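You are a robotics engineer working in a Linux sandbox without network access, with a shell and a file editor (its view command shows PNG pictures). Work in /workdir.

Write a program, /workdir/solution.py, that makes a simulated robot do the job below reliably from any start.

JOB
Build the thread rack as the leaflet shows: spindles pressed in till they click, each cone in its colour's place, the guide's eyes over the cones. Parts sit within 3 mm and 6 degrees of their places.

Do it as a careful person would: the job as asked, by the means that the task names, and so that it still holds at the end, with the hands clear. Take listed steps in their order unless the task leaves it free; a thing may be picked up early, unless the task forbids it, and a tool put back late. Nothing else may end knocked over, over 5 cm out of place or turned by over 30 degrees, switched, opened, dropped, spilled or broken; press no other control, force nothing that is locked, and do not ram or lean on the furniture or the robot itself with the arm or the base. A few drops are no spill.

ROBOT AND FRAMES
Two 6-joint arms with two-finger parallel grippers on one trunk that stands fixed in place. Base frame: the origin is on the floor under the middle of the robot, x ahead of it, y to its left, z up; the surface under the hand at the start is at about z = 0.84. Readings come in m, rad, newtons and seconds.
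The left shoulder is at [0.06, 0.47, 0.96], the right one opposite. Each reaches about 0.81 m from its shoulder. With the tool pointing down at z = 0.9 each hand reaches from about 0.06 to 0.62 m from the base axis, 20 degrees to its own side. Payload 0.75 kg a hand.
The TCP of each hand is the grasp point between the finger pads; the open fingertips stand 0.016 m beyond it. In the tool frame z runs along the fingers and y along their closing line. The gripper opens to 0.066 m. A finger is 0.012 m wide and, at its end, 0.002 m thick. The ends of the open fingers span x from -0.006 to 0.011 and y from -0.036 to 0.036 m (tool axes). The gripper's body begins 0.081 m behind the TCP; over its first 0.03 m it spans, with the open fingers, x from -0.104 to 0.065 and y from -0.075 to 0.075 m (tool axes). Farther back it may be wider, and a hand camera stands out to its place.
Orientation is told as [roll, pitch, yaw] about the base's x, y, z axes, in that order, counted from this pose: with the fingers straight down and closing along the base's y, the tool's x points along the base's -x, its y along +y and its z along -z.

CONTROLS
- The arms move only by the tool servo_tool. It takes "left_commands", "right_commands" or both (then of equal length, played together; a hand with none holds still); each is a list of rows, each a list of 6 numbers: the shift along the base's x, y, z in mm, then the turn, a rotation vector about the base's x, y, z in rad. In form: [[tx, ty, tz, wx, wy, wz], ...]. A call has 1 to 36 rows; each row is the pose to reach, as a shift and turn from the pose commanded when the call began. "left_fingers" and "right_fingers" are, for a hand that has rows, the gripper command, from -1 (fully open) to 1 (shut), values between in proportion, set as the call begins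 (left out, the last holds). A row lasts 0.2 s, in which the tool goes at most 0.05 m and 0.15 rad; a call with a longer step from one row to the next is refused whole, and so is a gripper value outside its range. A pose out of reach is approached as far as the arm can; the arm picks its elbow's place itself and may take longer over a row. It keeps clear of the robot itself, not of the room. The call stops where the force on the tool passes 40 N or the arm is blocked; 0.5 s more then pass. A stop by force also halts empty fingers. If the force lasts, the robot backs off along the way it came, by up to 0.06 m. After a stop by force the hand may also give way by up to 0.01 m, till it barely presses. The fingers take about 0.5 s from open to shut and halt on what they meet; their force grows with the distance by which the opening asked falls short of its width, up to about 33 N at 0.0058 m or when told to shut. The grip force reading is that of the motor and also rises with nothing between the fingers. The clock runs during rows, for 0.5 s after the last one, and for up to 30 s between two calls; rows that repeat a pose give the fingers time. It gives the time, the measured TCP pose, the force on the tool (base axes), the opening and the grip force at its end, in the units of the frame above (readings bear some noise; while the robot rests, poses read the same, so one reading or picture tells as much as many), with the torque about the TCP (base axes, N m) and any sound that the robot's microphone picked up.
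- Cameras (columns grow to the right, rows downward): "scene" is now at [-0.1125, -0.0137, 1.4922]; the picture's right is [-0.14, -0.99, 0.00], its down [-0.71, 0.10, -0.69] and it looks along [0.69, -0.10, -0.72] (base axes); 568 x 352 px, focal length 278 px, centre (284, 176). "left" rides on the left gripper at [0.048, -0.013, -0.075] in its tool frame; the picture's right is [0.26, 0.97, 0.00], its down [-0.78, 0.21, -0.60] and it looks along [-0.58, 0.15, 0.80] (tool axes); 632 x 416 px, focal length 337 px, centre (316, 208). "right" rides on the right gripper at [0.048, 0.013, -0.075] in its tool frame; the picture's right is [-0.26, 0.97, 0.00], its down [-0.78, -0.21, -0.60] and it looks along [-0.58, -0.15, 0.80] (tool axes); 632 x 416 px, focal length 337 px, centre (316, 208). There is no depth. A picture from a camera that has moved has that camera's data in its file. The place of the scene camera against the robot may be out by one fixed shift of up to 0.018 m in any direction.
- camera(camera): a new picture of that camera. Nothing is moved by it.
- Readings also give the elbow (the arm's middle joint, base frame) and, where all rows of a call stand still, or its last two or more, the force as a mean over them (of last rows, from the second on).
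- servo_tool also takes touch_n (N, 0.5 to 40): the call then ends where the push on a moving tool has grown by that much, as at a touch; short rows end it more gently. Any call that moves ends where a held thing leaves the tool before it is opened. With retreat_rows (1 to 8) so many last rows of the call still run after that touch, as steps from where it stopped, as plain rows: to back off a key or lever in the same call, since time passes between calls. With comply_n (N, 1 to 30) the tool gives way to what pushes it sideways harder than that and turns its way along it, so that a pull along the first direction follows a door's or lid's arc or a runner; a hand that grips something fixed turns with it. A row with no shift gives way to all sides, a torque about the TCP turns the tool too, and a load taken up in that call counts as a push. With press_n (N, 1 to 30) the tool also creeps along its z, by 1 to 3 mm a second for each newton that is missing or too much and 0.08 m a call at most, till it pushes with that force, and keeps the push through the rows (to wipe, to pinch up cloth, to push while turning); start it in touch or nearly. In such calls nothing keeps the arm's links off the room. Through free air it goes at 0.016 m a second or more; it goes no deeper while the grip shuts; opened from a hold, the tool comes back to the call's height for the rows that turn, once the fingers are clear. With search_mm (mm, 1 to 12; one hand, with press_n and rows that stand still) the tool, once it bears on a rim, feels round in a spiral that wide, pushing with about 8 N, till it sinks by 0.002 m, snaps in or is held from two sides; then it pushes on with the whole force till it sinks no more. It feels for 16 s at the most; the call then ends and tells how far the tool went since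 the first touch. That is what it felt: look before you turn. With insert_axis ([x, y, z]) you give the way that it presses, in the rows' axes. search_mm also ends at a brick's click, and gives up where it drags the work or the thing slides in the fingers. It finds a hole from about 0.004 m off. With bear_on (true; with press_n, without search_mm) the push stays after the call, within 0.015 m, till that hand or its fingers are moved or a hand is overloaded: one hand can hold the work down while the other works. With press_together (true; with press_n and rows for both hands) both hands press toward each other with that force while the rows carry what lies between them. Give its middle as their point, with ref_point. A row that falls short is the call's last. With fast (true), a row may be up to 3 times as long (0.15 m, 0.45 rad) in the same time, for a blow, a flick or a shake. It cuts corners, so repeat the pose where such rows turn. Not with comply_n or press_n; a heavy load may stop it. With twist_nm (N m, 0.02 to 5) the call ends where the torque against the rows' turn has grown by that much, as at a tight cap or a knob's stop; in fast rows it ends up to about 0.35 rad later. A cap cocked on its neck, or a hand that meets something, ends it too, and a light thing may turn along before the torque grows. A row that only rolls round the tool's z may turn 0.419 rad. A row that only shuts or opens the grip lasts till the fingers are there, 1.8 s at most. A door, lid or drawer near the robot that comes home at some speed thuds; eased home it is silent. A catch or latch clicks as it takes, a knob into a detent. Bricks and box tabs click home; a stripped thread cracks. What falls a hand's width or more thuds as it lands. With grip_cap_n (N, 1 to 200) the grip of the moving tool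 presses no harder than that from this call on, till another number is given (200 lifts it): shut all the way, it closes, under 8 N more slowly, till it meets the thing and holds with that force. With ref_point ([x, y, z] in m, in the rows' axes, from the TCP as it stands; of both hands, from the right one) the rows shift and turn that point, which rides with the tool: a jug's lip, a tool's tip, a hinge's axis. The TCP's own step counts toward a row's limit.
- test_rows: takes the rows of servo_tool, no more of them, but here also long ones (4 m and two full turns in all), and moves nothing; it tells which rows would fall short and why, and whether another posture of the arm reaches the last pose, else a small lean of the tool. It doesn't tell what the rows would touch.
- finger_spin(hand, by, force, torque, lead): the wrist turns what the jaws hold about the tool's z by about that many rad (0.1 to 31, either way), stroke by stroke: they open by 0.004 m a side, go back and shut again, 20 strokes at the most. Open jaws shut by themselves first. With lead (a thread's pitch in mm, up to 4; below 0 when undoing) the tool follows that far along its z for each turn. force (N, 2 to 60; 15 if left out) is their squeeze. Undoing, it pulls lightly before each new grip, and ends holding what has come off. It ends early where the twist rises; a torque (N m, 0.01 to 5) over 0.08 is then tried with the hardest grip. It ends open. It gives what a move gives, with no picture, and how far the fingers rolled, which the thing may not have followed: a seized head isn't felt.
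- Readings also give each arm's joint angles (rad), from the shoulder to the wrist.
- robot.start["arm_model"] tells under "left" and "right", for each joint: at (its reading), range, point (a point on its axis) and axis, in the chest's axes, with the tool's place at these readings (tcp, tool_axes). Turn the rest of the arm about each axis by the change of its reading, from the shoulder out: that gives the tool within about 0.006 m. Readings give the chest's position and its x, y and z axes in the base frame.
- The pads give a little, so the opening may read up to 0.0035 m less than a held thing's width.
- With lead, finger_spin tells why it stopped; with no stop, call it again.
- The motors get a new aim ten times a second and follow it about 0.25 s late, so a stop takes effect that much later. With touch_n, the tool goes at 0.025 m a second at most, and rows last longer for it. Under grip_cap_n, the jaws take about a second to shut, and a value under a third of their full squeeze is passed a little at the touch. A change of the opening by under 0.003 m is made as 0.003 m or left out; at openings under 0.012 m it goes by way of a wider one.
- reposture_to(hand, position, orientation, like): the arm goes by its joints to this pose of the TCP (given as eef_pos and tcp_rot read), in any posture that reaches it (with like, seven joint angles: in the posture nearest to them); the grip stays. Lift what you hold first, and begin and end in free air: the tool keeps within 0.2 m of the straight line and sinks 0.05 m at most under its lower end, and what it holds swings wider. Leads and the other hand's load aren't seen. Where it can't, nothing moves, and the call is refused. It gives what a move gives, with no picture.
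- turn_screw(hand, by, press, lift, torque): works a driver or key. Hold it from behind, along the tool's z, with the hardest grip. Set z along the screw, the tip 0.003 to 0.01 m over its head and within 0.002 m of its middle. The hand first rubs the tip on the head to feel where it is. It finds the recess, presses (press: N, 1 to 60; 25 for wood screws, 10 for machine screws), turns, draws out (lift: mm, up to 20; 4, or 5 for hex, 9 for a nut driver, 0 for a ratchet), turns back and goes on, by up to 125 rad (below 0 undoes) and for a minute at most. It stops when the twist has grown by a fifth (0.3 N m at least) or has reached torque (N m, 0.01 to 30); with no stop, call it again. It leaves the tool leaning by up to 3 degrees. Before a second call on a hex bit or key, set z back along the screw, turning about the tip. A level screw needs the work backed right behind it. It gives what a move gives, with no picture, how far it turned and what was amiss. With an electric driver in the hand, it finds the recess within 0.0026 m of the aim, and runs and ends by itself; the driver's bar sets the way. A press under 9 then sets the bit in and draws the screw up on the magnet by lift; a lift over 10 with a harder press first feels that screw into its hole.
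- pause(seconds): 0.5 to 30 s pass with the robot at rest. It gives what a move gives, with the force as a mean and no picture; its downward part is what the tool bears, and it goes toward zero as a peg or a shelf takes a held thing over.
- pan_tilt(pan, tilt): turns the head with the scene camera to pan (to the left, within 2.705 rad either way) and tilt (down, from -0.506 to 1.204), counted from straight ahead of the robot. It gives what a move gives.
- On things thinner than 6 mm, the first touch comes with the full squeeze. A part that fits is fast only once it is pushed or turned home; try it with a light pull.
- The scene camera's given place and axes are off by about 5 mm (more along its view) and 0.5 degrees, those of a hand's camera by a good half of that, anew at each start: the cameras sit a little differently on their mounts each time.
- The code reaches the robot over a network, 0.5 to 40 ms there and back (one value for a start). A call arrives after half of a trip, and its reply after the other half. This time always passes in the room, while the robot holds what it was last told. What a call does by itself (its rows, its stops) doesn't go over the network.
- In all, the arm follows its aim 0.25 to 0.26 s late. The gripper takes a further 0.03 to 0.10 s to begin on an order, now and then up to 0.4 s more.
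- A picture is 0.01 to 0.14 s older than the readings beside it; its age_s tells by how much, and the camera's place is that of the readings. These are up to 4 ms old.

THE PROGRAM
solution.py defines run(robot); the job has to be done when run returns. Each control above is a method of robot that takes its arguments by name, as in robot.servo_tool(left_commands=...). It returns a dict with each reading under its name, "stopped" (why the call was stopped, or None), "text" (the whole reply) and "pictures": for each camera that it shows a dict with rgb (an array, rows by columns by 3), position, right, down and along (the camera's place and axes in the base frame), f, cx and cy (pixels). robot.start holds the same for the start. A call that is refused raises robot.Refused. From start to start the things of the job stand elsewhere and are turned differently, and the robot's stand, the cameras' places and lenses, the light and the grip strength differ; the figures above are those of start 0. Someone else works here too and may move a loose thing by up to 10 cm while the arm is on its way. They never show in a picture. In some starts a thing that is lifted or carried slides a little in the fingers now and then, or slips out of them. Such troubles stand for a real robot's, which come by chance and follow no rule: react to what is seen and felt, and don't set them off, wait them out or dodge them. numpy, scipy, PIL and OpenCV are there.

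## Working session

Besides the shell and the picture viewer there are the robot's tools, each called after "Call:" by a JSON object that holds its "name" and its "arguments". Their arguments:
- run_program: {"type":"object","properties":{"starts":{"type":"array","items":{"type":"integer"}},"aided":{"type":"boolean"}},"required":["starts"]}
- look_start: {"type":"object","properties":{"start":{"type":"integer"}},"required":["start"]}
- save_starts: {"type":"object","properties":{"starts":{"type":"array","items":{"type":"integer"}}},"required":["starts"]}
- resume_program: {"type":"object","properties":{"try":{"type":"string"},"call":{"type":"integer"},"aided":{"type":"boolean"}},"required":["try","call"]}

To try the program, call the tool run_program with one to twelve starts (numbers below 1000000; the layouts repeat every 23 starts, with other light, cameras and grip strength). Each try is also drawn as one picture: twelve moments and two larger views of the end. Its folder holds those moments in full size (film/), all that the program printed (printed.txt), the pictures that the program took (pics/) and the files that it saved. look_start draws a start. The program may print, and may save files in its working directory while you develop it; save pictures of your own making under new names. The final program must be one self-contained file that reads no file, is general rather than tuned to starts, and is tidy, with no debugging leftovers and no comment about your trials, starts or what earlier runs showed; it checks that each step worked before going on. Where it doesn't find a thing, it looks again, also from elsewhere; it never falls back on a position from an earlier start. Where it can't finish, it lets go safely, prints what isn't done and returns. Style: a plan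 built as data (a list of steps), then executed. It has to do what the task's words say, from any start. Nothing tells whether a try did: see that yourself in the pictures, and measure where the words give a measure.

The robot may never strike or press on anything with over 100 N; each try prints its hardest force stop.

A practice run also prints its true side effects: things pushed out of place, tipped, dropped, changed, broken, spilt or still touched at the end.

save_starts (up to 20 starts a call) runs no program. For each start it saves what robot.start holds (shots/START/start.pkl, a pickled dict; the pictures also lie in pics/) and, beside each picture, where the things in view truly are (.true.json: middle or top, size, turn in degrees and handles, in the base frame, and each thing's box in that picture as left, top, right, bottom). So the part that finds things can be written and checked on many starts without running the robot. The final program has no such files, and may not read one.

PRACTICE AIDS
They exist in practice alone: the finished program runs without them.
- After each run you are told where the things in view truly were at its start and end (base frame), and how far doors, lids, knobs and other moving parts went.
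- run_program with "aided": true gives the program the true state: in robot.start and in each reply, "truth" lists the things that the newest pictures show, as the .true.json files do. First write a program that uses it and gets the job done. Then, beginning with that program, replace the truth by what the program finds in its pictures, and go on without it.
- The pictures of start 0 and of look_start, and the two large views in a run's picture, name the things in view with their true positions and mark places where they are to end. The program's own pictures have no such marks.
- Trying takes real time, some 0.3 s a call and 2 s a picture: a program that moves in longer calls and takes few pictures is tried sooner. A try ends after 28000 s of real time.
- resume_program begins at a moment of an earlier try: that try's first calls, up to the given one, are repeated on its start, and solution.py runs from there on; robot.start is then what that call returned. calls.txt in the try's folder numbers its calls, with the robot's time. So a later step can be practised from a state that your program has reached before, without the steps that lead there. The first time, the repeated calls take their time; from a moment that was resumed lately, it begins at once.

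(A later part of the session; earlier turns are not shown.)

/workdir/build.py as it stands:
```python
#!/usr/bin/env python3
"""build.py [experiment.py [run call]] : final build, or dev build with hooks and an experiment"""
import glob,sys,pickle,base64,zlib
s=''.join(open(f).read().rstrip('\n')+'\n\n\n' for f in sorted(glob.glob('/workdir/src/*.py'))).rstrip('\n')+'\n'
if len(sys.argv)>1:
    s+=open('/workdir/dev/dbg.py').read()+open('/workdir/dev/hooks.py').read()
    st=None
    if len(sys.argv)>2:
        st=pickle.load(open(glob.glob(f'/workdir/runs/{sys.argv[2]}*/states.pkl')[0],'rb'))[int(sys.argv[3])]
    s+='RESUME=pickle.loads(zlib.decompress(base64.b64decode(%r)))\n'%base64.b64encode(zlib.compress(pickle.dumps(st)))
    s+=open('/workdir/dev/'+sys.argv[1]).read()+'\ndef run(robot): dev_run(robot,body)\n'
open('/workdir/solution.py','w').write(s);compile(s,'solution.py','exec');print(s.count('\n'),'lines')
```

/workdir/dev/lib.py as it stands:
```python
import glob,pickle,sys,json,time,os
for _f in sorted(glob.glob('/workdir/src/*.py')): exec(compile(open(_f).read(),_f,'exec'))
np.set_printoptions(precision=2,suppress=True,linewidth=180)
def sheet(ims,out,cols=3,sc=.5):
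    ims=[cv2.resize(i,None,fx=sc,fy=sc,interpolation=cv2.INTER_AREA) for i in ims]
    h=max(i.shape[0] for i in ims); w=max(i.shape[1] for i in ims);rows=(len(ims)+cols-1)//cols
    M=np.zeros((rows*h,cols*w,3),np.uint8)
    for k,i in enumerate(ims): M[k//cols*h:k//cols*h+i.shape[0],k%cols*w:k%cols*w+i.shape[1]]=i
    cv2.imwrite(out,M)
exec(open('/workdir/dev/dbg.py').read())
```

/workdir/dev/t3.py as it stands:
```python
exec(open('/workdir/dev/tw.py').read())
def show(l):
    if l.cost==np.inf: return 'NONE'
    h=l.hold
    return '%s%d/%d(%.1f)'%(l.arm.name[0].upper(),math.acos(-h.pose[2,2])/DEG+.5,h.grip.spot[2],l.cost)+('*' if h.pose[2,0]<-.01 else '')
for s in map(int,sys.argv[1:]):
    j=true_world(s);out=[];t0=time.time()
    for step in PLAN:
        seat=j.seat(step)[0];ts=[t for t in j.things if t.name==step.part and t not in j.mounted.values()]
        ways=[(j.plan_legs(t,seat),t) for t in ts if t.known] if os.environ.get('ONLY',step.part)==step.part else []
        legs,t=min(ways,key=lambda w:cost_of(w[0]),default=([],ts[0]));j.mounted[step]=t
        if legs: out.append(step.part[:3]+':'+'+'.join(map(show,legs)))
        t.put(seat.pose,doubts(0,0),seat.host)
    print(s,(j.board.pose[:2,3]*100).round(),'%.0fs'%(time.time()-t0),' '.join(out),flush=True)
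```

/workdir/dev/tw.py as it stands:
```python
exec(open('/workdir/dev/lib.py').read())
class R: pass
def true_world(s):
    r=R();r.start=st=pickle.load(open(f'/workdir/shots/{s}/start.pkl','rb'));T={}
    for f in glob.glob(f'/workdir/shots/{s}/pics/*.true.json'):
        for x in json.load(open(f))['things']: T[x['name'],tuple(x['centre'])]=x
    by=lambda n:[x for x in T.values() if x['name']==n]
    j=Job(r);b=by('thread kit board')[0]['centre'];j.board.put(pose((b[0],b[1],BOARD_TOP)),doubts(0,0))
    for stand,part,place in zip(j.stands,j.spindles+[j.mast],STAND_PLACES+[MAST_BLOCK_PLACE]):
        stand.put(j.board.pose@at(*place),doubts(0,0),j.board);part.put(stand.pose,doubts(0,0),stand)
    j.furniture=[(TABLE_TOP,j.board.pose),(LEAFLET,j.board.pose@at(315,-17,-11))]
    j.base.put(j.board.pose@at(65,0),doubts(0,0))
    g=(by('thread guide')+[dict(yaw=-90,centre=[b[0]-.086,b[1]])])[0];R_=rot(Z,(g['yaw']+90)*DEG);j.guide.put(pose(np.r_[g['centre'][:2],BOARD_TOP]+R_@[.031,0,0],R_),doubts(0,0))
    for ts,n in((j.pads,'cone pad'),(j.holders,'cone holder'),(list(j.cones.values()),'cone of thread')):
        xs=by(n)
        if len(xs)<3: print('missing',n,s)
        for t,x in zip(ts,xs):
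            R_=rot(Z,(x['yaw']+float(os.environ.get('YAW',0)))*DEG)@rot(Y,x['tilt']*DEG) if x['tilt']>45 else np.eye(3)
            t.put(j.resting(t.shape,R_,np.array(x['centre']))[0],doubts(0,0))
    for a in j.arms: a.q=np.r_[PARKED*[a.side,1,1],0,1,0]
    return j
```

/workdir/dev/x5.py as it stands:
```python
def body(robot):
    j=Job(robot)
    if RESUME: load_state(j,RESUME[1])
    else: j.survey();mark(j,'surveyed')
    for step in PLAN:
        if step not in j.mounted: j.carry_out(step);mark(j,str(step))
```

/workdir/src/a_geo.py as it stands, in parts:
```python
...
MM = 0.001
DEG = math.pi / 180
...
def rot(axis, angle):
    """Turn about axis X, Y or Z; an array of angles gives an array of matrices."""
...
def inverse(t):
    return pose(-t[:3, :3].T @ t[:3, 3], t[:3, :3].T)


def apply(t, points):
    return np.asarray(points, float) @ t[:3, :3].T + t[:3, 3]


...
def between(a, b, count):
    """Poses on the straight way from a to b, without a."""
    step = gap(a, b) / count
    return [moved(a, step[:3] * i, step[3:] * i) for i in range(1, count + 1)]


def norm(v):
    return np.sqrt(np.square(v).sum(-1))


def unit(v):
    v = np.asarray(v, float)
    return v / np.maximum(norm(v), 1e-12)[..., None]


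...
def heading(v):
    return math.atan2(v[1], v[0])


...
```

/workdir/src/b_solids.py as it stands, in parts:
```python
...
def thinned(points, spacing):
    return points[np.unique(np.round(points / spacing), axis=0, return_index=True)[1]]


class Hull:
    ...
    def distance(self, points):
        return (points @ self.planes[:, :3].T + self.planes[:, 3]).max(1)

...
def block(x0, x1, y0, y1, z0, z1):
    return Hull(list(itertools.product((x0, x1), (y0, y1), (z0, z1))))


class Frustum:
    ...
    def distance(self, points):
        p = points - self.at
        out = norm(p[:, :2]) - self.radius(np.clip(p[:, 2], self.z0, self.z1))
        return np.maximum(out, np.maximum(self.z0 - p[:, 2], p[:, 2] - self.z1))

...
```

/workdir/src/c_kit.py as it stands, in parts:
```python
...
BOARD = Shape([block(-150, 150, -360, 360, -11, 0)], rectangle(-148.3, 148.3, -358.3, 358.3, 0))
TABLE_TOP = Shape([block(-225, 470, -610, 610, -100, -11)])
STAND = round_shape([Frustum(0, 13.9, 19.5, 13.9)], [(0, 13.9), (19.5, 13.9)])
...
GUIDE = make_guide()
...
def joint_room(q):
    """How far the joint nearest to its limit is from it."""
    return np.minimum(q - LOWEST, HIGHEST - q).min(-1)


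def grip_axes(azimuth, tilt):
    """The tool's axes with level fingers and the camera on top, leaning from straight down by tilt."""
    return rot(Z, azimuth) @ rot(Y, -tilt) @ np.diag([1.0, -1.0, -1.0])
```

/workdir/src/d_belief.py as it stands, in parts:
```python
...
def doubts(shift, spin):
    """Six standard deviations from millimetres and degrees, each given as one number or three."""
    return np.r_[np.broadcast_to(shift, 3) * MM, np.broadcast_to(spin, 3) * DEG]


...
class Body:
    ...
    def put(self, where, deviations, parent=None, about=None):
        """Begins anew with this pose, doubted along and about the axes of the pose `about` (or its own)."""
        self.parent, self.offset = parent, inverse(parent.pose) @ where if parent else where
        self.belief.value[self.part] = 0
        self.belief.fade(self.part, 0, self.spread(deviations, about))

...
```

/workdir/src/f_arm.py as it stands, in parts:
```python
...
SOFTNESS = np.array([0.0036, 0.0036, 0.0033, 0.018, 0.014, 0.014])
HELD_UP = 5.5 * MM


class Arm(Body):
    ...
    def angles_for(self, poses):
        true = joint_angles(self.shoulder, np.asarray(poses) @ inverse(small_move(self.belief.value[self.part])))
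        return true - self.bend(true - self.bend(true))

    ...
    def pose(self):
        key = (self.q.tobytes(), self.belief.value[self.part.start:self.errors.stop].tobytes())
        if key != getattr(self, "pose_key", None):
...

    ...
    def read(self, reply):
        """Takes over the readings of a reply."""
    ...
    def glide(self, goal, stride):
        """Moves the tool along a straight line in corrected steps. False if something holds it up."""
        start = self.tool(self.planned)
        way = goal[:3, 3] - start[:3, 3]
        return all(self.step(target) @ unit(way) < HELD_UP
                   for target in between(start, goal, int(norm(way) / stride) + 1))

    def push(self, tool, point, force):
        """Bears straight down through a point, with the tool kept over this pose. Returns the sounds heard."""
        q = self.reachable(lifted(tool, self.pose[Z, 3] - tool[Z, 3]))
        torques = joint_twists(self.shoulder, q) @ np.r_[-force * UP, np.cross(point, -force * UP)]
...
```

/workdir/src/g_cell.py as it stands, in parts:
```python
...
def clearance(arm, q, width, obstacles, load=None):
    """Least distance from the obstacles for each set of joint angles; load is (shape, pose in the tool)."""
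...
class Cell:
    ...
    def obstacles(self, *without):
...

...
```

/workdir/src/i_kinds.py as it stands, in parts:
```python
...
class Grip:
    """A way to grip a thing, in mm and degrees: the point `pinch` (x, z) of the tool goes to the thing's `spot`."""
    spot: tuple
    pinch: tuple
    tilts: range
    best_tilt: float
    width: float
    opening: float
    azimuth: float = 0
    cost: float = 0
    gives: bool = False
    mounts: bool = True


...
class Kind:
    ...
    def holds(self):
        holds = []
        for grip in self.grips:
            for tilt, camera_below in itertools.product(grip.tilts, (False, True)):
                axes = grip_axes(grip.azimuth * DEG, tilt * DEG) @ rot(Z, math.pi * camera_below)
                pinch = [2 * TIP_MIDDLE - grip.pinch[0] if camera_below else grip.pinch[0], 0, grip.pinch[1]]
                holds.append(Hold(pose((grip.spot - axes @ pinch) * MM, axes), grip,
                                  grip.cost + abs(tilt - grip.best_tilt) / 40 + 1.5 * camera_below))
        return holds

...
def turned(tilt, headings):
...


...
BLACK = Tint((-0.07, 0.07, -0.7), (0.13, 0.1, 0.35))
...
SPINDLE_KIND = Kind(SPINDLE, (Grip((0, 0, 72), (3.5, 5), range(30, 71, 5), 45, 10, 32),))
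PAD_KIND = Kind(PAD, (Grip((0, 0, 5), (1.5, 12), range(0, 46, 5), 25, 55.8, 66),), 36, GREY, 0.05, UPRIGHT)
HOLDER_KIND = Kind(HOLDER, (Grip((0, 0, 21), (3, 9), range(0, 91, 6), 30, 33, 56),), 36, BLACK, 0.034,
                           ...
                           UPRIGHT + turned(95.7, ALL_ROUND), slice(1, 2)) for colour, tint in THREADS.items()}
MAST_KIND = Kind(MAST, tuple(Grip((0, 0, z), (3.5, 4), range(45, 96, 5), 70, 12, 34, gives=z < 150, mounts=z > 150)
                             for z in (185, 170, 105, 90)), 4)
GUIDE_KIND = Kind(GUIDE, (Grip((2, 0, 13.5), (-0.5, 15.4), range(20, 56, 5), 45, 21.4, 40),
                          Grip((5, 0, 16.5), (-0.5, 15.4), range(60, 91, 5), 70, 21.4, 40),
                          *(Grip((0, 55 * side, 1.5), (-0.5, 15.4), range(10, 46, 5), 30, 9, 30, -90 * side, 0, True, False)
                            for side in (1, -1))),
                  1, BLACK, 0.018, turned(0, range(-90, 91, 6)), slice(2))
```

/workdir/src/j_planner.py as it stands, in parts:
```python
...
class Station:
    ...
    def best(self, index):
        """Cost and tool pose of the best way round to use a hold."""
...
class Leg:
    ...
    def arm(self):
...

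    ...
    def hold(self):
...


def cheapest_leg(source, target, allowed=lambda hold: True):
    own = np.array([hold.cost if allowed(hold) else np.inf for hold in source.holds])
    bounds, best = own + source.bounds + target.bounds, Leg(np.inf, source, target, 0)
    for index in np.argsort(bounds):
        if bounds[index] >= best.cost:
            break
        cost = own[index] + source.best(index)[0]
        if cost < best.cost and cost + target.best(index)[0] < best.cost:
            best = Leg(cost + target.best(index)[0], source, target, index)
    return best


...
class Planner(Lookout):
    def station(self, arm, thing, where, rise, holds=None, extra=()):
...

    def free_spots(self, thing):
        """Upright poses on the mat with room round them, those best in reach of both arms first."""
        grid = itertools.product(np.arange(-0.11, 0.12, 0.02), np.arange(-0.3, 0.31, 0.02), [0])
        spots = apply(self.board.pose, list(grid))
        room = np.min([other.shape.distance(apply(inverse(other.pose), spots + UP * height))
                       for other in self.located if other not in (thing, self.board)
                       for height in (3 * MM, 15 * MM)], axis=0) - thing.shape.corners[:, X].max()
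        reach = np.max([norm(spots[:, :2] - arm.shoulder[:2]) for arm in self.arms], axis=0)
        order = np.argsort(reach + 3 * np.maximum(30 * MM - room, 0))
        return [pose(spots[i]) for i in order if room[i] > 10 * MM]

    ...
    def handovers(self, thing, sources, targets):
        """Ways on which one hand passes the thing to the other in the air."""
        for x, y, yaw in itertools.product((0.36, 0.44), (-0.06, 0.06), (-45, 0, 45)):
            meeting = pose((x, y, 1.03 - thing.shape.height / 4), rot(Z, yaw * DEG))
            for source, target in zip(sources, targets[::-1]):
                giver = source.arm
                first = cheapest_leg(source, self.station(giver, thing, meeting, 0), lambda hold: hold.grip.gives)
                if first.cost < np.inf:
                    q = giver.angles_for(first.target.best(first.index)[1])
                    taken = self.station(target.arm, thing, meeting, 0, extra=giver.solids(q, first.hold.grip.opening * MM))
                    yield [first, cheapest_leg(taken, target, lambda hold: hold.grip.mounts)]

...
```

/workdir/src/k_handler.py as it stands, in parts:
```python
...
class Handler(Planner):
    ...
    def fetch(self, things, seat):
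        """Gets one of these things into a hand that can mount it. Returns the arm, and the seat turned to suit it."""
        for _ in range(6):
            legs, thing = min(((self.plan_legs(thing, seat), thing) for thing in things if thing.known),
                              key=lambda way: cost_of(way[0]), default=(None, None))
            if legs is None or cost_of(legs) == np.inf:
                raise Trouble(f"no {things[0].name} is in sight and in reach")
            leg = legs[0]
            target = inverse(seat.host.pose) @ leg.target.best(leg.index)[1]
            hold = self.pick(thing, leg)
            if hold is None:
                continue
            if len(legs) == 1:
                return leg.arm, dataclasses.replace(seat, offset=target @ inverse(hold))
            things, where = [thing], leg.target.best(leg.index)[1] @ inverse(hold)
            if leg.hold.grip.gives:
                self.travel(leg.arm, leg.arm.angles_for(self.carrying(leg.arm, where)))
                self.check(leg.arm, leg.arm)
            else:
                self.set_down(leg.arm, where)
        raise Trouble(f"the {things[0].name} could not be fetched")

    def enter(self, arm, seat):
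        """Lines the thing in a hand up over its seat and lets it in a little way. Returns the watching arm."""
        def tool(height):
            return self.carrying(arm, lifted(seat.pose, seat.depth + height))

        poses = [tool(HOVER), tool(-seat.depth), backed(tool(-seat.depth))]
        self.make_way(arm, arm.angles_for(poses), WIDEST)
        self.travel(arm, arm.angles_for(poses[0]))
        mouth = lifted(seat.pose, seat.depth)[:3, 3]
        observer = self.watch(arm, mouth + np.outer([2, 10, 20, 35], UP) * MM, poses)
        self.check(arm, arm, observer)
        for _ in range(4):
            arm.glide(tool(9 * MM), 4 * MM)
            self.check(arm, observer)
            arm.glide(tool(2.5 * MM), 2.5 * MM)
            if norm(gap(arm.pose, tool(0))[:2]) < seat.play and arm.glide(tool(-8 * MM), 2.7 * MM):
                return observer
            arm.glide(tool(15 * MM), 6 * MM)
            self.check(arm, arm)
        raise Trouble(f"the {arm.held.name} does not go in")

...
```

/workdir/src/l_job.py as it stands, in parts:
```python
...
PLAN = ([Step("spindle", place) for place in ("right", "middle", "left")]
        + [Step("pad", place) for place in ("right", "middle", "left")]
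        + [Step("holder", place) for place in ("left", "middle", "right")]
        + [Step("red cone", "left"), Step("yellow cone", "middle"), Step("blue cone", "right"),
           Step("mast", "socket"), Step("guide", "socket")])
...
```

```bash
cd /workdir/dev; sed -i "s/b=by('thread kit board')\[0\]\['centre'\]/b=by('thread kit board')[0]['centre'] if by('thread kit board') else np.array(by('thread rack base')[0]['centre'])-[.065,0,0]/" tw.py
cat > t4.py <<'E'
exec(open('/workdir/dev/tw.py').read())
j=true_world(int(sys.argv[1]))
for step in PLAN[:-1]:
    seat=j.seat(step)[0];t=[t for t in j.things if t.name==step.part and t not in j.mounted.values()][0];j.mounted[step]=t;t.put(seat.pose,doubts(0,0),seat.host)
seat=j.seat(PLAN[-1])[0];t=j.guide
H=t.kind.holds
def table(st,name):
    print(name,' '.join('%d/%d%s:%.1f>%.1f'%(math.acos(-h.pose[2,2])/DEG+.5,h.grip.spot[1] or h.grip.spot[2],'*'*int(h.pose[2,0]<-.01),st.bounds[i],st.best(i)[0]) for i,h in enumerate(H) if st.bounds[i]<99))
for a in j.arms:
    table(j.station(a,t,t.pose,.03),a.name+' src');table(j.station(a,t,seat.pose,.04),a.name+' dst')
src=[j.station(a,t,t.pose,.03) for a in j.arms];dst=[j.station(a,t,seat.pose,.04) for a in j.arms]
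for w in j.handovers(t,src,dst): print(w[0].arm.name,w[0].target.where[:3,3],round(heading(w[0].target.where[:3,0])/DEG),round(w[0].cost,1),w[1].cost)
E
python3 t4.py 1; python3 t4.py 14 | head -4
```

```text
left src 20/13:1.2>1.2 20/13*:1.7>2.0 25/13:0.7>0.7 25/13*:0.8>0.9 30/13:0.6>0.6 30/13*:0.6>0.7 35/13:0.5>0.5 35/13*:0.5>0.6 40/13:0.5>0.5 40/13*:0.4>0.5 45/13:0.5>0.5 45/13*:0.5>0.5 50/13:0.5>0.5 50/13*:0.5>0.5 55/13:0.5>inf 55/13*:0.5>0.5 60/16:0.6>inf 60/16*:0.6>0.6 65/16:0.7>inf 65/16*:0.8>inf 70/16:0.9>inf 70/16*:0.9>inf 75/16:1.1>inf 75/16*:1.1>inf 80/16:1.4>inf 80/16*:1.4>inf 85/16:1.6>inf 85/16*:1.6>inf 90/16:1.9>inf 90/16*:1.9>inf 10/55:0.4>inf 10/55*:0.2>inf 15/55:0.4>inf 15/55*:0.2>inf 20/55:0.4>inf 20/55*:0.3>inf 25/55:0.4>inf 25/55*:0.3>inf 30/55:0.5>inf 30/55*:0.4>inf 35/55:0.5>inf 35/55*:0.4>inf 40/55:0.5>inf 40/55*:0.5>inf 45/55:0.6>inf 45/55*:0.6>inf
left dst 
right src 20/13:0.4>0.4 20/13*:0.3>0.6 25/13:0.4>0.4 25/13*:0.3>0.5 30/13:0.4>0.4 30/13*:0.4>0.5 35/13:0.4>0.4 35/13*:0.4>0.5 40/13:0.5>0.5 40/13*:0.5>0.5 45/13:0.5>0.5 45/13*:0.5>0.6 50/13:0.5>0.5 50/13*:0.6>0.6 55/13:0.5>inf 55/13*:0.6>0.6 60/16:0.5>inf 60/16*:0.6>0.6 65/16:0.6>inf 65/16*:0.7>inf 70/16:0.6>inf 70/16*:0.7>inf 75/16:0.6>inf 75/16*:0.8>inf 80/16:0.6>inf 80/16*:0.8>inf 85/16:0.6>inf 85/16*:0.8>inf 90/16:0.8>inf 90/16*:0.8>inf 10/-55:0.4>inf 10/-55*:0.3>inf 15/-55:0.4>inf 15/-55*:0.3>inf 20/-55:0.4>inf 20/-55*:0.3>inf 25/-55:0.4>inf 25/-55*:0.3>inf 30/-55:0.5>inf 30/-55*:0.4>inf 35/-55:0.5>inf 35/-55*:0.5>inf 40/-55:0.5>inf 40/-55*:0.5>inf 45/-55:0.5>inf 45/-55*:0.6>inf
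right dst 60/16:1.7>1.9 65/16:0.6>0.9 65/16*:1.0>1.2 70/16:0.6>0.9 70/16*:0.6>0.9 75/16:0.7>0.9 75/16*:0.7>0.9 80/16:0.7>1.0 80/16*:0.7>1.0 85/16:0.7>1.0 85/16*:0.8>1.0 90/16:0.7>1.0 90/16*:0.8>1.1
left src 30/13:1.7>1.7 35/13:1.2>1.2 35/13*:1.2>1.3 40/13:1.0>1.0 40/13*:1.0>1.1 45/13:0.9>0.9 45/13*:0.9>1.0 50/13:0.9>0.9 50/13*:0.9>0.9 55/13:0.9>inf 55/13*:0.9>0.9 60/16:1.0>inf 60/16*:1.0>1.0 65/16:1.1>inf 65/16*:1.1>inf 70/16:1.3>inf 70/16*:1.3>inf 75/16:1.5>inf 75/16*:1.5>inf 80/16:1.7>inf 80/16*:1.7>inf 85/16:2.0>inf 85/16*:2.0>inf 90/16*:2.2>inf 10/55:0.9>inf 10/55*:1.4>inf 15/55:0.4>inf 15/55*:0.5>inf 20/55:0.4>inf 20/55*:0.3>inf 25/55:0.4>inf 25/55*:0.3>inf 30/55:0.5>inf 30/55*:0.3>inf 35/55:0.5>inf 35/55*:0.4>inf 40/55:0.5>inf 40/55*:0.5>inf 45/55:0.5>inf 45/55*:0.5>inf
left dst 
right src 20/13:0.4>0.4 20/13*:0.3>0.6 25/13:0.4>0.4 25/13*:0.3>0.4 30/13:0.4>0.4 30/13*:0.4>0.5 35/13:0.5>0.5 35/13*:0.4>0.5 40/13:0.5>0.5 40/13*:0.5>0.5 45/13:0.5>0.5 45/13*:0.5>0.5 50/13:0.5>0.5 50/13*:0.6>0.6 55/13:0.5>inf 55/13*:0.6>0.6 60/16:0.6>inf 60/16*:0.6>0.6 65/16:0.6>inf 65/16*:0.7>inf 70/16:0.6>inf 70/16*:0.7>inf 75/16:0.6>inf 75/16*:0.7>inf 80/16:0.6>inf 80/16*:0.8>inf 85/16:0.7>inf 85/16*:0.8>inf 90/16:1.0>inf 90/16*:1.1>inf 10/-55:0.4>inf 10/-55*:0.3>inf 15/-55:0.4>inf 15/-55*:0.3>inf 20/-55:0.4>inf 20/-55*:0.3>inf 25/-55:0.4>inf 25/-55*:0.3>inf 30/-55:0.4>inf 30/-55*:0.4>inf 35/-55:0.5>inf 35/-55*:0.4>inf 40/-55:0.5>inf 40/-55*:0.5>inf 45/-55:0.5>inf 45/-55*:0.5>inf
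right dst 75/16:1.4>1.6 75/16*:1.8>2.1 80/16:0.8>1.0 80/16*:1.0>1.2 85/16:0.8>1.1 85/16*:0.8>1.1 90/16:0.8>1.1 90/16*:0.9>1.1
```

```bash
cd /workdir; python3 - <<'E'
p='/workdir/src/i_kinds.py';s=open(p).read()
i=s.index("GUIDE_KIND =")
s=s[:i]+'''GUIDE_KIND = Kind(GUIDE, (Grip((2, 0, 13.5), (-0.5, 15.4), range(20, 56, 5), 45, 21.4, 40),
                          Grip((3, 0, 16.5), (-0.5, 15.4), range(60, 96, 5), 70, 21.4, 40)),
                  1, BLACK, 0.018, turned(0, range(-90, 91, 6)), slice(2))
'''
s=s.replace("    mounts: bool = True\n","").replace(", mounts=z > 150","").replace("    azimuth: float = 0\n    cost: float = 0\n","")
s=s.replace("grip_axes(grip.azimuth * DEG, tilt * DEG)","grip_axes(0, tilt * DEG)").replace("grip.cost + abs(","abs(")
open(p,'w').write(s)
p='/workdir/src/c_kit.py';s=open(p).read()
s=s.replace("block(-225, 470","block(-212, 470")
open(p,'w').write(s)
p='/workdir/src/j_planner.py';s=open(p).read()
s=s.replace('''def cheapest_leg(source, target, allowed=lambda hold: True):
    own = np.array([hold.cost if allowed(hold) else np.inf for hold in source.holds])''','''def cheapest_leg(source, target, gives=False):
    own = np.array([hold.cost if hold.grip.gives == gives else np.inf for hold in source.holds])''')
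s=s.replace(", lambda hold: hold.grip.gives)",", gives=True)").replace(", lambda hold: hold.grip.mounts)",")")
s=s.replace("[[cheapest_leg(source, target)] for source, target in zip(sources, targets)]","[[leg] for leg in map(cheapest_leg, sources, targets)]")
a=s.index("        grid = itertools");b=s.index("        reach = np.max")
s=s[:a]+'''        grid = itertools.product(np.arange(-0.125, 0.12, 0.02), np.arange(-0.3, 0.31, 0.02), [0])
        spots = apply(self.board.pose, list(grid))
        points = (spots[:, None] + thinned(thing.shape.skin, 15 * MM)).reshape(-1, 3)
        room = np.min([other.shape.distance(apply(inverse(other.pose), points)).reshape(len(spots), -1).min(1)
                       for other in self.located if other not in (thing, self.board)], axis=0)
'''+s[b:]
open(p,'w').write(s)
E
cd dev; export OMP_NUM_THREADS=1; (python3 t3.py $(seq 1 11) > /tmp/a.txt 2>&1 & ONLY=guide python3 t3.py $(seq 12 22) > /tmp/b.txt 2>&1; wait); cat /tmp/a.txt /tmp/b.txt; python3 - <<'E'
exec(open('/workdir/dev/tw.py').read())
for s in range(23):
    j=true_world(s);print(s,[((t.pose[:2,3]-j.board.pose[:2,3])*1000).round().astype(int).tolist() for t in j.pads if t.known])
E
```

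```text
1 [46. -4.] 14s spi:R45/72(1.0) spi:L45/72(1.0) spi:L45/72(0.9) pad:L35/5(2.6)+R35/5(1.5) pad:L45/5(2.6) pad:L35/5(1.6) hol:R48/21(2.0) hol:R30/21(1.3) hol:R30/21(1.3) red:R50/62(1.1) yel:R50/62(1.0) blu:R50/62(1.0) mas:L70/90(1.1)+R70/185(1.2) gui:R65/16(4.3)*
2 [ 51. -14.] 9s spi:R45/72(0.9) spi:R45/72(1.0) spi:L50/72(1.6) pad:R35/5(3.0) pad:R40/5(3.6) pad:L45/5(3.4) hol:R36/21(1.4) hol:R30/21(1.3) hol:R18/21(1.5) red:R45/62(1.2) yel:R50/62(1.0) blu:R50/62(1.0) mas:L70/90(1.1)+R70/185(1.3) gui:R50/13(1.6)
Traceback (most recent call last):
  File "/workdir/dev/t3.py", line 7, in <module>
    j=true_world(s);out=[];t0=time.time()
  File "<string>", line 8, in true_world
IndexError: list index out of range
12 [ 46. -19.] 0s gui:R45/13(1.4)
13 [ 46. -14.] 0s gui:R45/13(1.3)
14 [51. -4.] 0s gui:R45/13(1.0)+R80/16(1.9)
15 [46. -9.] 0s gui:R50/13(1.5)
16 [46. -9.] 0s gui:R50/13(1.5)
17 [ 46. -14.] 0s gui:R45/13(1.4)
18 [46. -9.] 0s gui:R50/13(1.5)
19 [ 46. -19.] 0s gui:R45/13(1.4)
20 [51. -4.] 0s gui:R45/13(1.0)+R80/16(1.9)
21 [46. -9.] 0s gui:R50/13(1.5)
22 [46. -9.] 0s gui:R50/13(1.5)
0 [[-130, 325], [-70, 425], [146, 255]]
1 [[-78, 340], [114, 414], [9, 393]]
2 [[-49, 251], [33, 406], [-150, 296]]Traceback (most recent call last):
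  File "<stdin>", line 3, in <module>
  File "<string>", line 8, in true_world
IndexError: list index out of range
```

```bash
cd /workdir/dev; python3 - <<'E'
import re
s=open('tw.py').read()
s=re.sub(r"b=by\('thread kit board'\).*?;j.board.put","b=BC[s%23];j.board.put",s)
s=s.replace("class R: pass","class R: pass\nBC={k:c for c,ks in {(.46,-.09):(0,5,6,9,10,15,16,18,21,22),(.46,-.04):(1,11),(.46,-.14):(13,17),(.46,-.19):(12,19),(.51,-.14):(2,),(.51,-.04):(3,7,8,14,20),(.51,.01):(4,)}.items() for k in ks}")
open('tw.py','w').write(s)
E
export OMP_NUM_THREADS=1; (python3 t3.py 3 4 5 6 7 > /tmp/a.txt 2>&1 & python3 t3.py 8 9 10 11 20 > /tmp/b.txt 2>&1; wait); cat /tmp/a.txt /tmp/b.txt; python3 - <<'E'
exec(open('/workdir/dev/tw.py').read())
for s in range(23):
    j=true_world(s);print(s,[((t.pose[:2,3]-j.board.pose[:2,3])*1000).round().astype(int).tolist() for t in j.pads if t.known])
E
```

```text
3 [51. -4.] 14s spi:R50/72(1.2) spi:L50/72(1.2) spi:L45/72(1.0) pad:L25/5(2.2)+R45/5(4.7)* pad:L45/5(5.7) pad:L35/5(1.6) hol:R48/21(3.5) hol:R36/21(1.5) hol:R18/21(3.0)* red:R60/62(1.5) yel:R50/62(1.0) blu:R50/62(1.0) mas:L70/90(1.2)+R75/170(1.6) gui:R45/13(1.0)+R80/16(1.9)
4 [51.  1.] 21s spi:L55/72(1.8) spi:L45/72(1.0) spi:L45/72(0.9) pad:L25/5(2.7)+R25/5(3.5) pad:L40/5(2.6) pad:L35/5(1.6) hol:L42/21(1.9) hol:R48/21(2.1) hol:R30/21(3.6) red:R65/62(4.2) yel:R50/62(1.1) blu:R50/62(1.1) mas:L85/170(3.1) gui:L45/13(1.1)+L85/16(3.8)
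5 [46. -9.] 18s spi:R45/72(0.9) spi:R45/72(1.0) spi:L45/72(1.0) pad:L25/5(0.8)+R35/5(2.8) pad:L25/5(0.9)+R35/5(3.3) pad:L30/5(2.4) hol:R36/21(1.4) hol:R30/21(1.3) hol:R24/21(1.5) red:R50/62(1.1) yel:R50/62(1.0) blu:R50/62(1.0) mas:L70/90(1.1)+R70/170(1.2) gui:R50/13(1.5)
6 [46. -9.] 16s spi:R45/72(0.9) spi:R45/72(1.0) spi:L45/72(1.0) pad:R40/5(2.9) pad:L25/5(0.9)+R35/5(3.3) pad:NONE hol:R36/21(1.3) hol:R30/21(1.2) hol:R18/21(1.9) red:R50/62(1.1) yel:R65/62(3.7) blu:R50/62(0.9) mas:L70/90(1.1)+R70/170(1.2) gui:R50/13(1.5)
7 [51. -4.] 19s spi:R50/72(1.2) spi:L50/72(1.2) spi:L45/72(1.0) pad:L45/5(4.7)+R20/5(2.1) pad:L45/5(5.1) pad:L35/5(3.5) hol:R48/21(4.3) hol:R36/21(1.5) hol:R36/21(2.9) red:R60/62(1.5) yel:R50/62(1.0) blu:R50/62(1.0) mas:L70/90(1.2)+R75/170(1.6) gui:R45/13(1.0)+R80/16(1.9)
8 [51. -4.] 17s spi:R50/72(1.2) spi:L50/72(1.2) spi:L45/72(1.0) pad:L5/5(2.1)+R45/5(4.7)* pad:L45/5(5.8) pad:NONE hol:L42/21(2.6) hol:R36/21(1.5) hol:R18/21(2.0) red:R60/62(1.5) yel:R50/62(1.0) blu:R70/62(1.6) mas:L70/90(1.2)+R75/170(1.6) gui:R45/13(1.0)+R80/16(1.9)
9 [46. -9.] 19s spi:R45/72(0.9) spi:R45/72(1.0) spi:L45/72(1.0) pad:L25/5(0.9)+R35/5(2.7) pad:L25/5(1.0)+R35/5(3.3) pad:L35/5(4.1) hol:R36/21(1.4) hol:R24/21(1.5) hol:R30/21(1.2) red:R50/62(1.0) yel:R50/62(0.9) blu:R55/62(2.5)* mas:L70/90(1.1)+R70/170(1.2) gui:R50/13(1.5)
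10 [46. -9.] 16s spi:R45/72(0.9) spi:R45/72(1.0) spi:L45/72(1.0) pad:R40/5(4.7) pad:L25/5(1.0)+R35/5(3.0) pad:L35/5(2.0) hol:R36/21(1.4) hol:R30/21(1.3) hol:R24/21(1.4) red:R50/62(1.1) yel:R65/62(2.9)* blu:R50/62(1.0) mas:L70/90(1.1)+R70/170(1.2) gui:R50/13(1.5)
11 [46. -4.] 13s spi:R45/72(1.0) spi:L45/72(1.0) spi:L45/72(0.9) pad:L15/5(2.0)+R30/5(3.6) pad:L45/5(3.2) pad:L25/5(1.9) hol:R42/21(2.2) hol:R30/21(1.4) hol:R18/21(1.4) red:R50/62(1.1) yel:R50/62(1.0) blu:R50/62(1.0) mas:L70/90(1.1)+R70/185(1.2) gui:R65/16(4.3)*
20 [51. -4.] 16s spi:R50/72(1.2) spi:L50/72(1.2) spi:L45/72(1.0) pad:L5/5(2.1)+R45/5(4.7)* pad:L45/5(5.8) pad:NONE hol:R48/21(3.4) hol:R36/21(1.5) hol:R36/21(2.7) red:R60/62(1.5) yel:R50/62(1.0) blu:R70/62(1.6) mas:L70/90(1.2)+R75/170(1.6) gui:R45/13(1.0)+R80/16(1.9)
0 [[-130, 325], [-70, 425], [146, 255]]
1 [[-78, 340], [114, 414], [9, 393]]
2 [[-49, 251], [33, 406], [-150, 296]]
3 [[-154, 263], [-10, 404], [27, 267]]
4 [[-145, 318], [-49, 233], [30, 394]]
5 [[-58, 318], [55, 239], [101, 397]]
6 [[-130, 275], [-44, 341], [183, 302]]
7 [[-117, 304], [85, 259], [-27, 354]]
8 [[-110, 286], [81, 398], [150, 262]]
9 [[-6, 352], [-106, 360], [118, 334]]
10 [[-55, 250], [44, 256], [-47, 334]]
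11 [[-125, 272], [152, 429], [48, 248]]
12 [[-60, 356], [-151, 284], [153, 337]]
13 [[-92, 443], [-102, 351], [50, 239]]
14 [[-11, 277], [-8, 392], [-130, 328]]
15 [[-50, 247], [-6, 366], [132, 353]]
16 [[18, 422], [-4, 312], [151, 334]]
17 [[123, 264], [122, 360], [-19, 383]]
18 [[-133, 297], [-51, 357], [134, 257]]
19 [[-105, 408], [131, 313], [38, 404]]
20 [[67, 414], [-148, 294], [102, 297]]
21 [[28, 265], [-138, 328], [-1, 388]]
22 [[-127, 318], [-16, 331], [145, 348]]
```

```bash
cd /workdir/dev; cat > t5.py <<'E'
exec(open('/workdir/dev/tw.py').read())
for s,k in ((6,2),(8,2),(20,2),(9,2),(12,2),(15,2),(16,2),(17,1),(17,0),(19,1),(22,2),(7,1),(18,2),(0,2),(3,2)):
    j=true_world(s);t=j.pads[k];a=j.arms[0]
    for sp in j.spindles: sp.offset=None
    res=[]
    obs=j.obstacles(t,j.board)[1:];gr=j.furniture[:1]+[(BOARD,j.board.pose)]
    for tilt in range(-20,66,5):
      for cb in (0,1):
        T=[]
        for az in range(-180,180,5):
            ax=grip_axes(az*DEG,tilt*DEG)@rot(Z,math.pi*cb);T.append(t.pose@pose((np.array([0,0,5.5])-ax@[7.5 if cb else 1.5,0,12])*MM,ax))
        T=np.array(T);q=a.angles_for(T);ok=np.flatnonzero(joint_room(q)>.03)
        if not len(ok) or tilt<0: continue
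        c=clearance(a,q[ok],.066,obs);g=clearance(a,q[ok],.066,gr);c[g<-.0015]=-1;i=c.argmax();res.append((round(c[i]*1000,1),tilt,cb,ok[i]*5-180,round(joint_room(q[ok[i]]),2)))
    print(s,((t.pose[:2,3]-j.board.pose[:2,3])*1000).round(),[tuple(map(float,r)) for r in sorted(res)[::-1][:4]])
E
python3 t5.py
```

```text
6 [183. 302.] [(3.0, 30.0, 1.0, -60.0, 0.27), (-1.1, 45.0, 1.0, 35.0, 0.15), (-2.2, 35.0, 0.0, -45.0, 0.39), (-4.0, 25.0, 0.0, -60.0, 0.24)]
8 [150. 262.] [(9.7, 50.0, 0.0, 20.0, 0.1), (8.5, 55.0, 1.0, 20.0, 0.14), (8.4, 50.0, 1.0, 20.0, 0.05), (6.0, 60.0, 1.0, 20.0, 0.19)]
20 [102. 297.] [(-7.3, 35.0, 0.0, 65.0, 0.03), (-7.4, 30.0, 1.0, 65.0, 0.07), (-7.5, 25.0, 0.0, 65.0, 0.07), (-7.7, 30.0, 0.0, 65.0, 0.06)]
9 [118. 334.] [(10.4, 20.0, 0.0, -130.0, 0.1), (10.2, 30.0, 0.0, -125.0, 0.03), (10.1, 50.0, 1.0, -115.0, 0.06), (10.1, 40.0, 1.0, -120.0, 0.05)]
12 [153. 337.] [(26.8, 55.0, 1.0, -80.0, 0.05), (25.8, 60.0, 1.0, -80.0, 0.08), (24.2, 45.0, 0.0, -75.0, 0.05), (23.8, 50.0, 1.0, -75.0, 0.08)]
15 [132. 353.] [(24.2, 20.0, 0.0, -125.0, 0.05), (22.9, 60.0, 1.0, -105.0, 0.09), (22.8, 35.0, 0.0, -115.0, 0.08), (22.8, 25.0, 0.0, -120.0, 0.08)]
16 [151. 334.] [(30.0, 50.0, 1.0, -85.0, 0.04), (29.6, 55.0, 1.0, -85.0, 0.07), (28.4, 60.0, 1.0, -85.0, 0.09), (27.9, 40.0, 0.0, -80.0, 0.06)]
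17 [122. 360.] [(30.0, 25.0, 1.0, -135.0, 0.05), (30.0, 25.0, 0.0, -130.0, 0.06), (30.0, 20.0, 0.0, -140.0, 0.05), (30.0, 15.0, 1.0, -170.0, 0.07)]
17 [123. 264.] [(7.4, 45.0, 1.0, 35.0, 0.08), (6.2, 35.0, 0.0, 35.0, 0.06), (4.8, 40.0, 1.0, 35.0, 0.07), (2.7, 50.0, 1.0, 30.0, 0.16)]
19 [131. 313.] [(9.2, 60.0, 1.0, -100.0, 0.04), (9.1, 45.0, 1.0, -100.0, 0.05), (9.0, 50.0, 1.0, -100.0, 0.06), (9.0, 45.0, 0.0, -100.0, 0.06)]
22 [145. 348.] [(30.0, 55.0, 1.0, -105.0, 0.04), (29.4, 60.0, 1.0, -100.0, 0.1), (27.1, 50.0, 1.0, -105.0, 0.07), (27.1, 45.0, 0.0, -105.0, 0.08)]
7 [ 85. 259.] [(15.7, 25.0, 1.0, 60.0, 0.1), (15.1, 30.0, 1.0, 60.0, 0.09), (14.0, 20.0, 0.0, 60.0, 0.11), (13.4, 25.0, 0.0, 60.0, 0.1)]
18 [134. 257.] [(15.8, 30.0, 0.0, 45.0, 0.05), (14.6, 35.0, 1.0, 45.0, 0.06), (11.0, 45.0, 0.0, -105.0, 0.03), (11.0, 30.0, 1.0, 40.0, 0.13)]
0 [146. 255.] [(15.5, 50.0, 1.0, -100.0, 0.04), (14.9, 45.0, 1.0, -100.0, 0.04), (14.9, 40.0, 0.0, -100.0, 0.04), (14.6, 35.0, 1.0, 35.0, 0.14)]
3 [ 27. 267.] [(22.0, 25.0, 0.0, 100.0, 0.04), (20.4, 30.0, 0.0, 70.0, 0.29), (18.6, 20.0, 0.0, 105.0, 0.13), (17.3, 35.0, 0.0, 60.0, 0.34)]
```

```bash
cd /workdir; python3 - <<'E'
p='/workdir/src/f_arm.py';s=open(p).read()
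s=s.replace("HELD_UP = 5.5 * MM\n","")
s=s.replace('''        way = goal[:3, 3] - start[:3, 3]
        return all(self.step(target) @ unit(way) < HELD_UP
                   for target in between(start, goal, int(norm(way) / stride) + 1))
''','''        way = goal[:3, 3] - start[:3, 3]
        for target in between(start, goal, int(norm(way) / stride) + 1):
            lag = self.step(target) @ unit(way)
            if lag > 11 * MM or (lag > 4 * MM and self.force[Z] * unit(way)[Z] < -7):
                return False
        return True
''')
open(p,'w').write(s)
p='/workdir/src/i_kinds.py';s=open(p).read()
s=s.replace("(1.5, 12), range(0, 46, 5), 25","(1.5, 12), range(0, 61, 5), 25").replace("Grip((0, 0, 5), (1.5","Grip((0, 0, 5.5), (1.5")
open(p,'w').write(s)
p='/workdir/src/k_handler.py';s=open(p).read()
s=s.replace("        for _ in range(4):\n            arm.glide(tool(9","        for _ in range(6):\n            arm.glide(tool(9")
open(p,'w').write(s)
E
awk '/pick #78/,/enter #97/' runs/020_start0/detail.txt | cut -c1-200 | grep -v step; ./build.py x5.py
```

```text
  > pick #78 22.3s True w 8.6 F 33
  > watch #84 0.1s None
#85 look right 0.8s boa99/22 bas93/235[3 2 0] hol94/56[4 1 0] spi58/112[4 1 -1] spi66/79[3 2 0] fin51/74 fin96/64 
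#86 look head 0.9s boa95/106 bas87/72[3 2 0] pad94/65[2 1 1] pad86/66[2 1 0] pad94/37[3 2 0] hol94/37[4 1 0] spi87/29[3 2 0] gui90/164[3 1 0] mas88/102[2 2 0] 
#90 look head 0.7s boa96/104 bas88/68[3 2 0] pad94/65[2 1 1] pad86/66[2 1 0] pad94/37[3 2 0] hol95/32[4 1 0] spi87/29[3 2 0] gui90/159[3 1 0] mas89/104[2 2 0] 
  > enter #97 37.3s rel [0.2 0.6 8.1] tilt [-0.6  0.1 -0. ] sd [2.8 1.  1.7]
1805 lines
```

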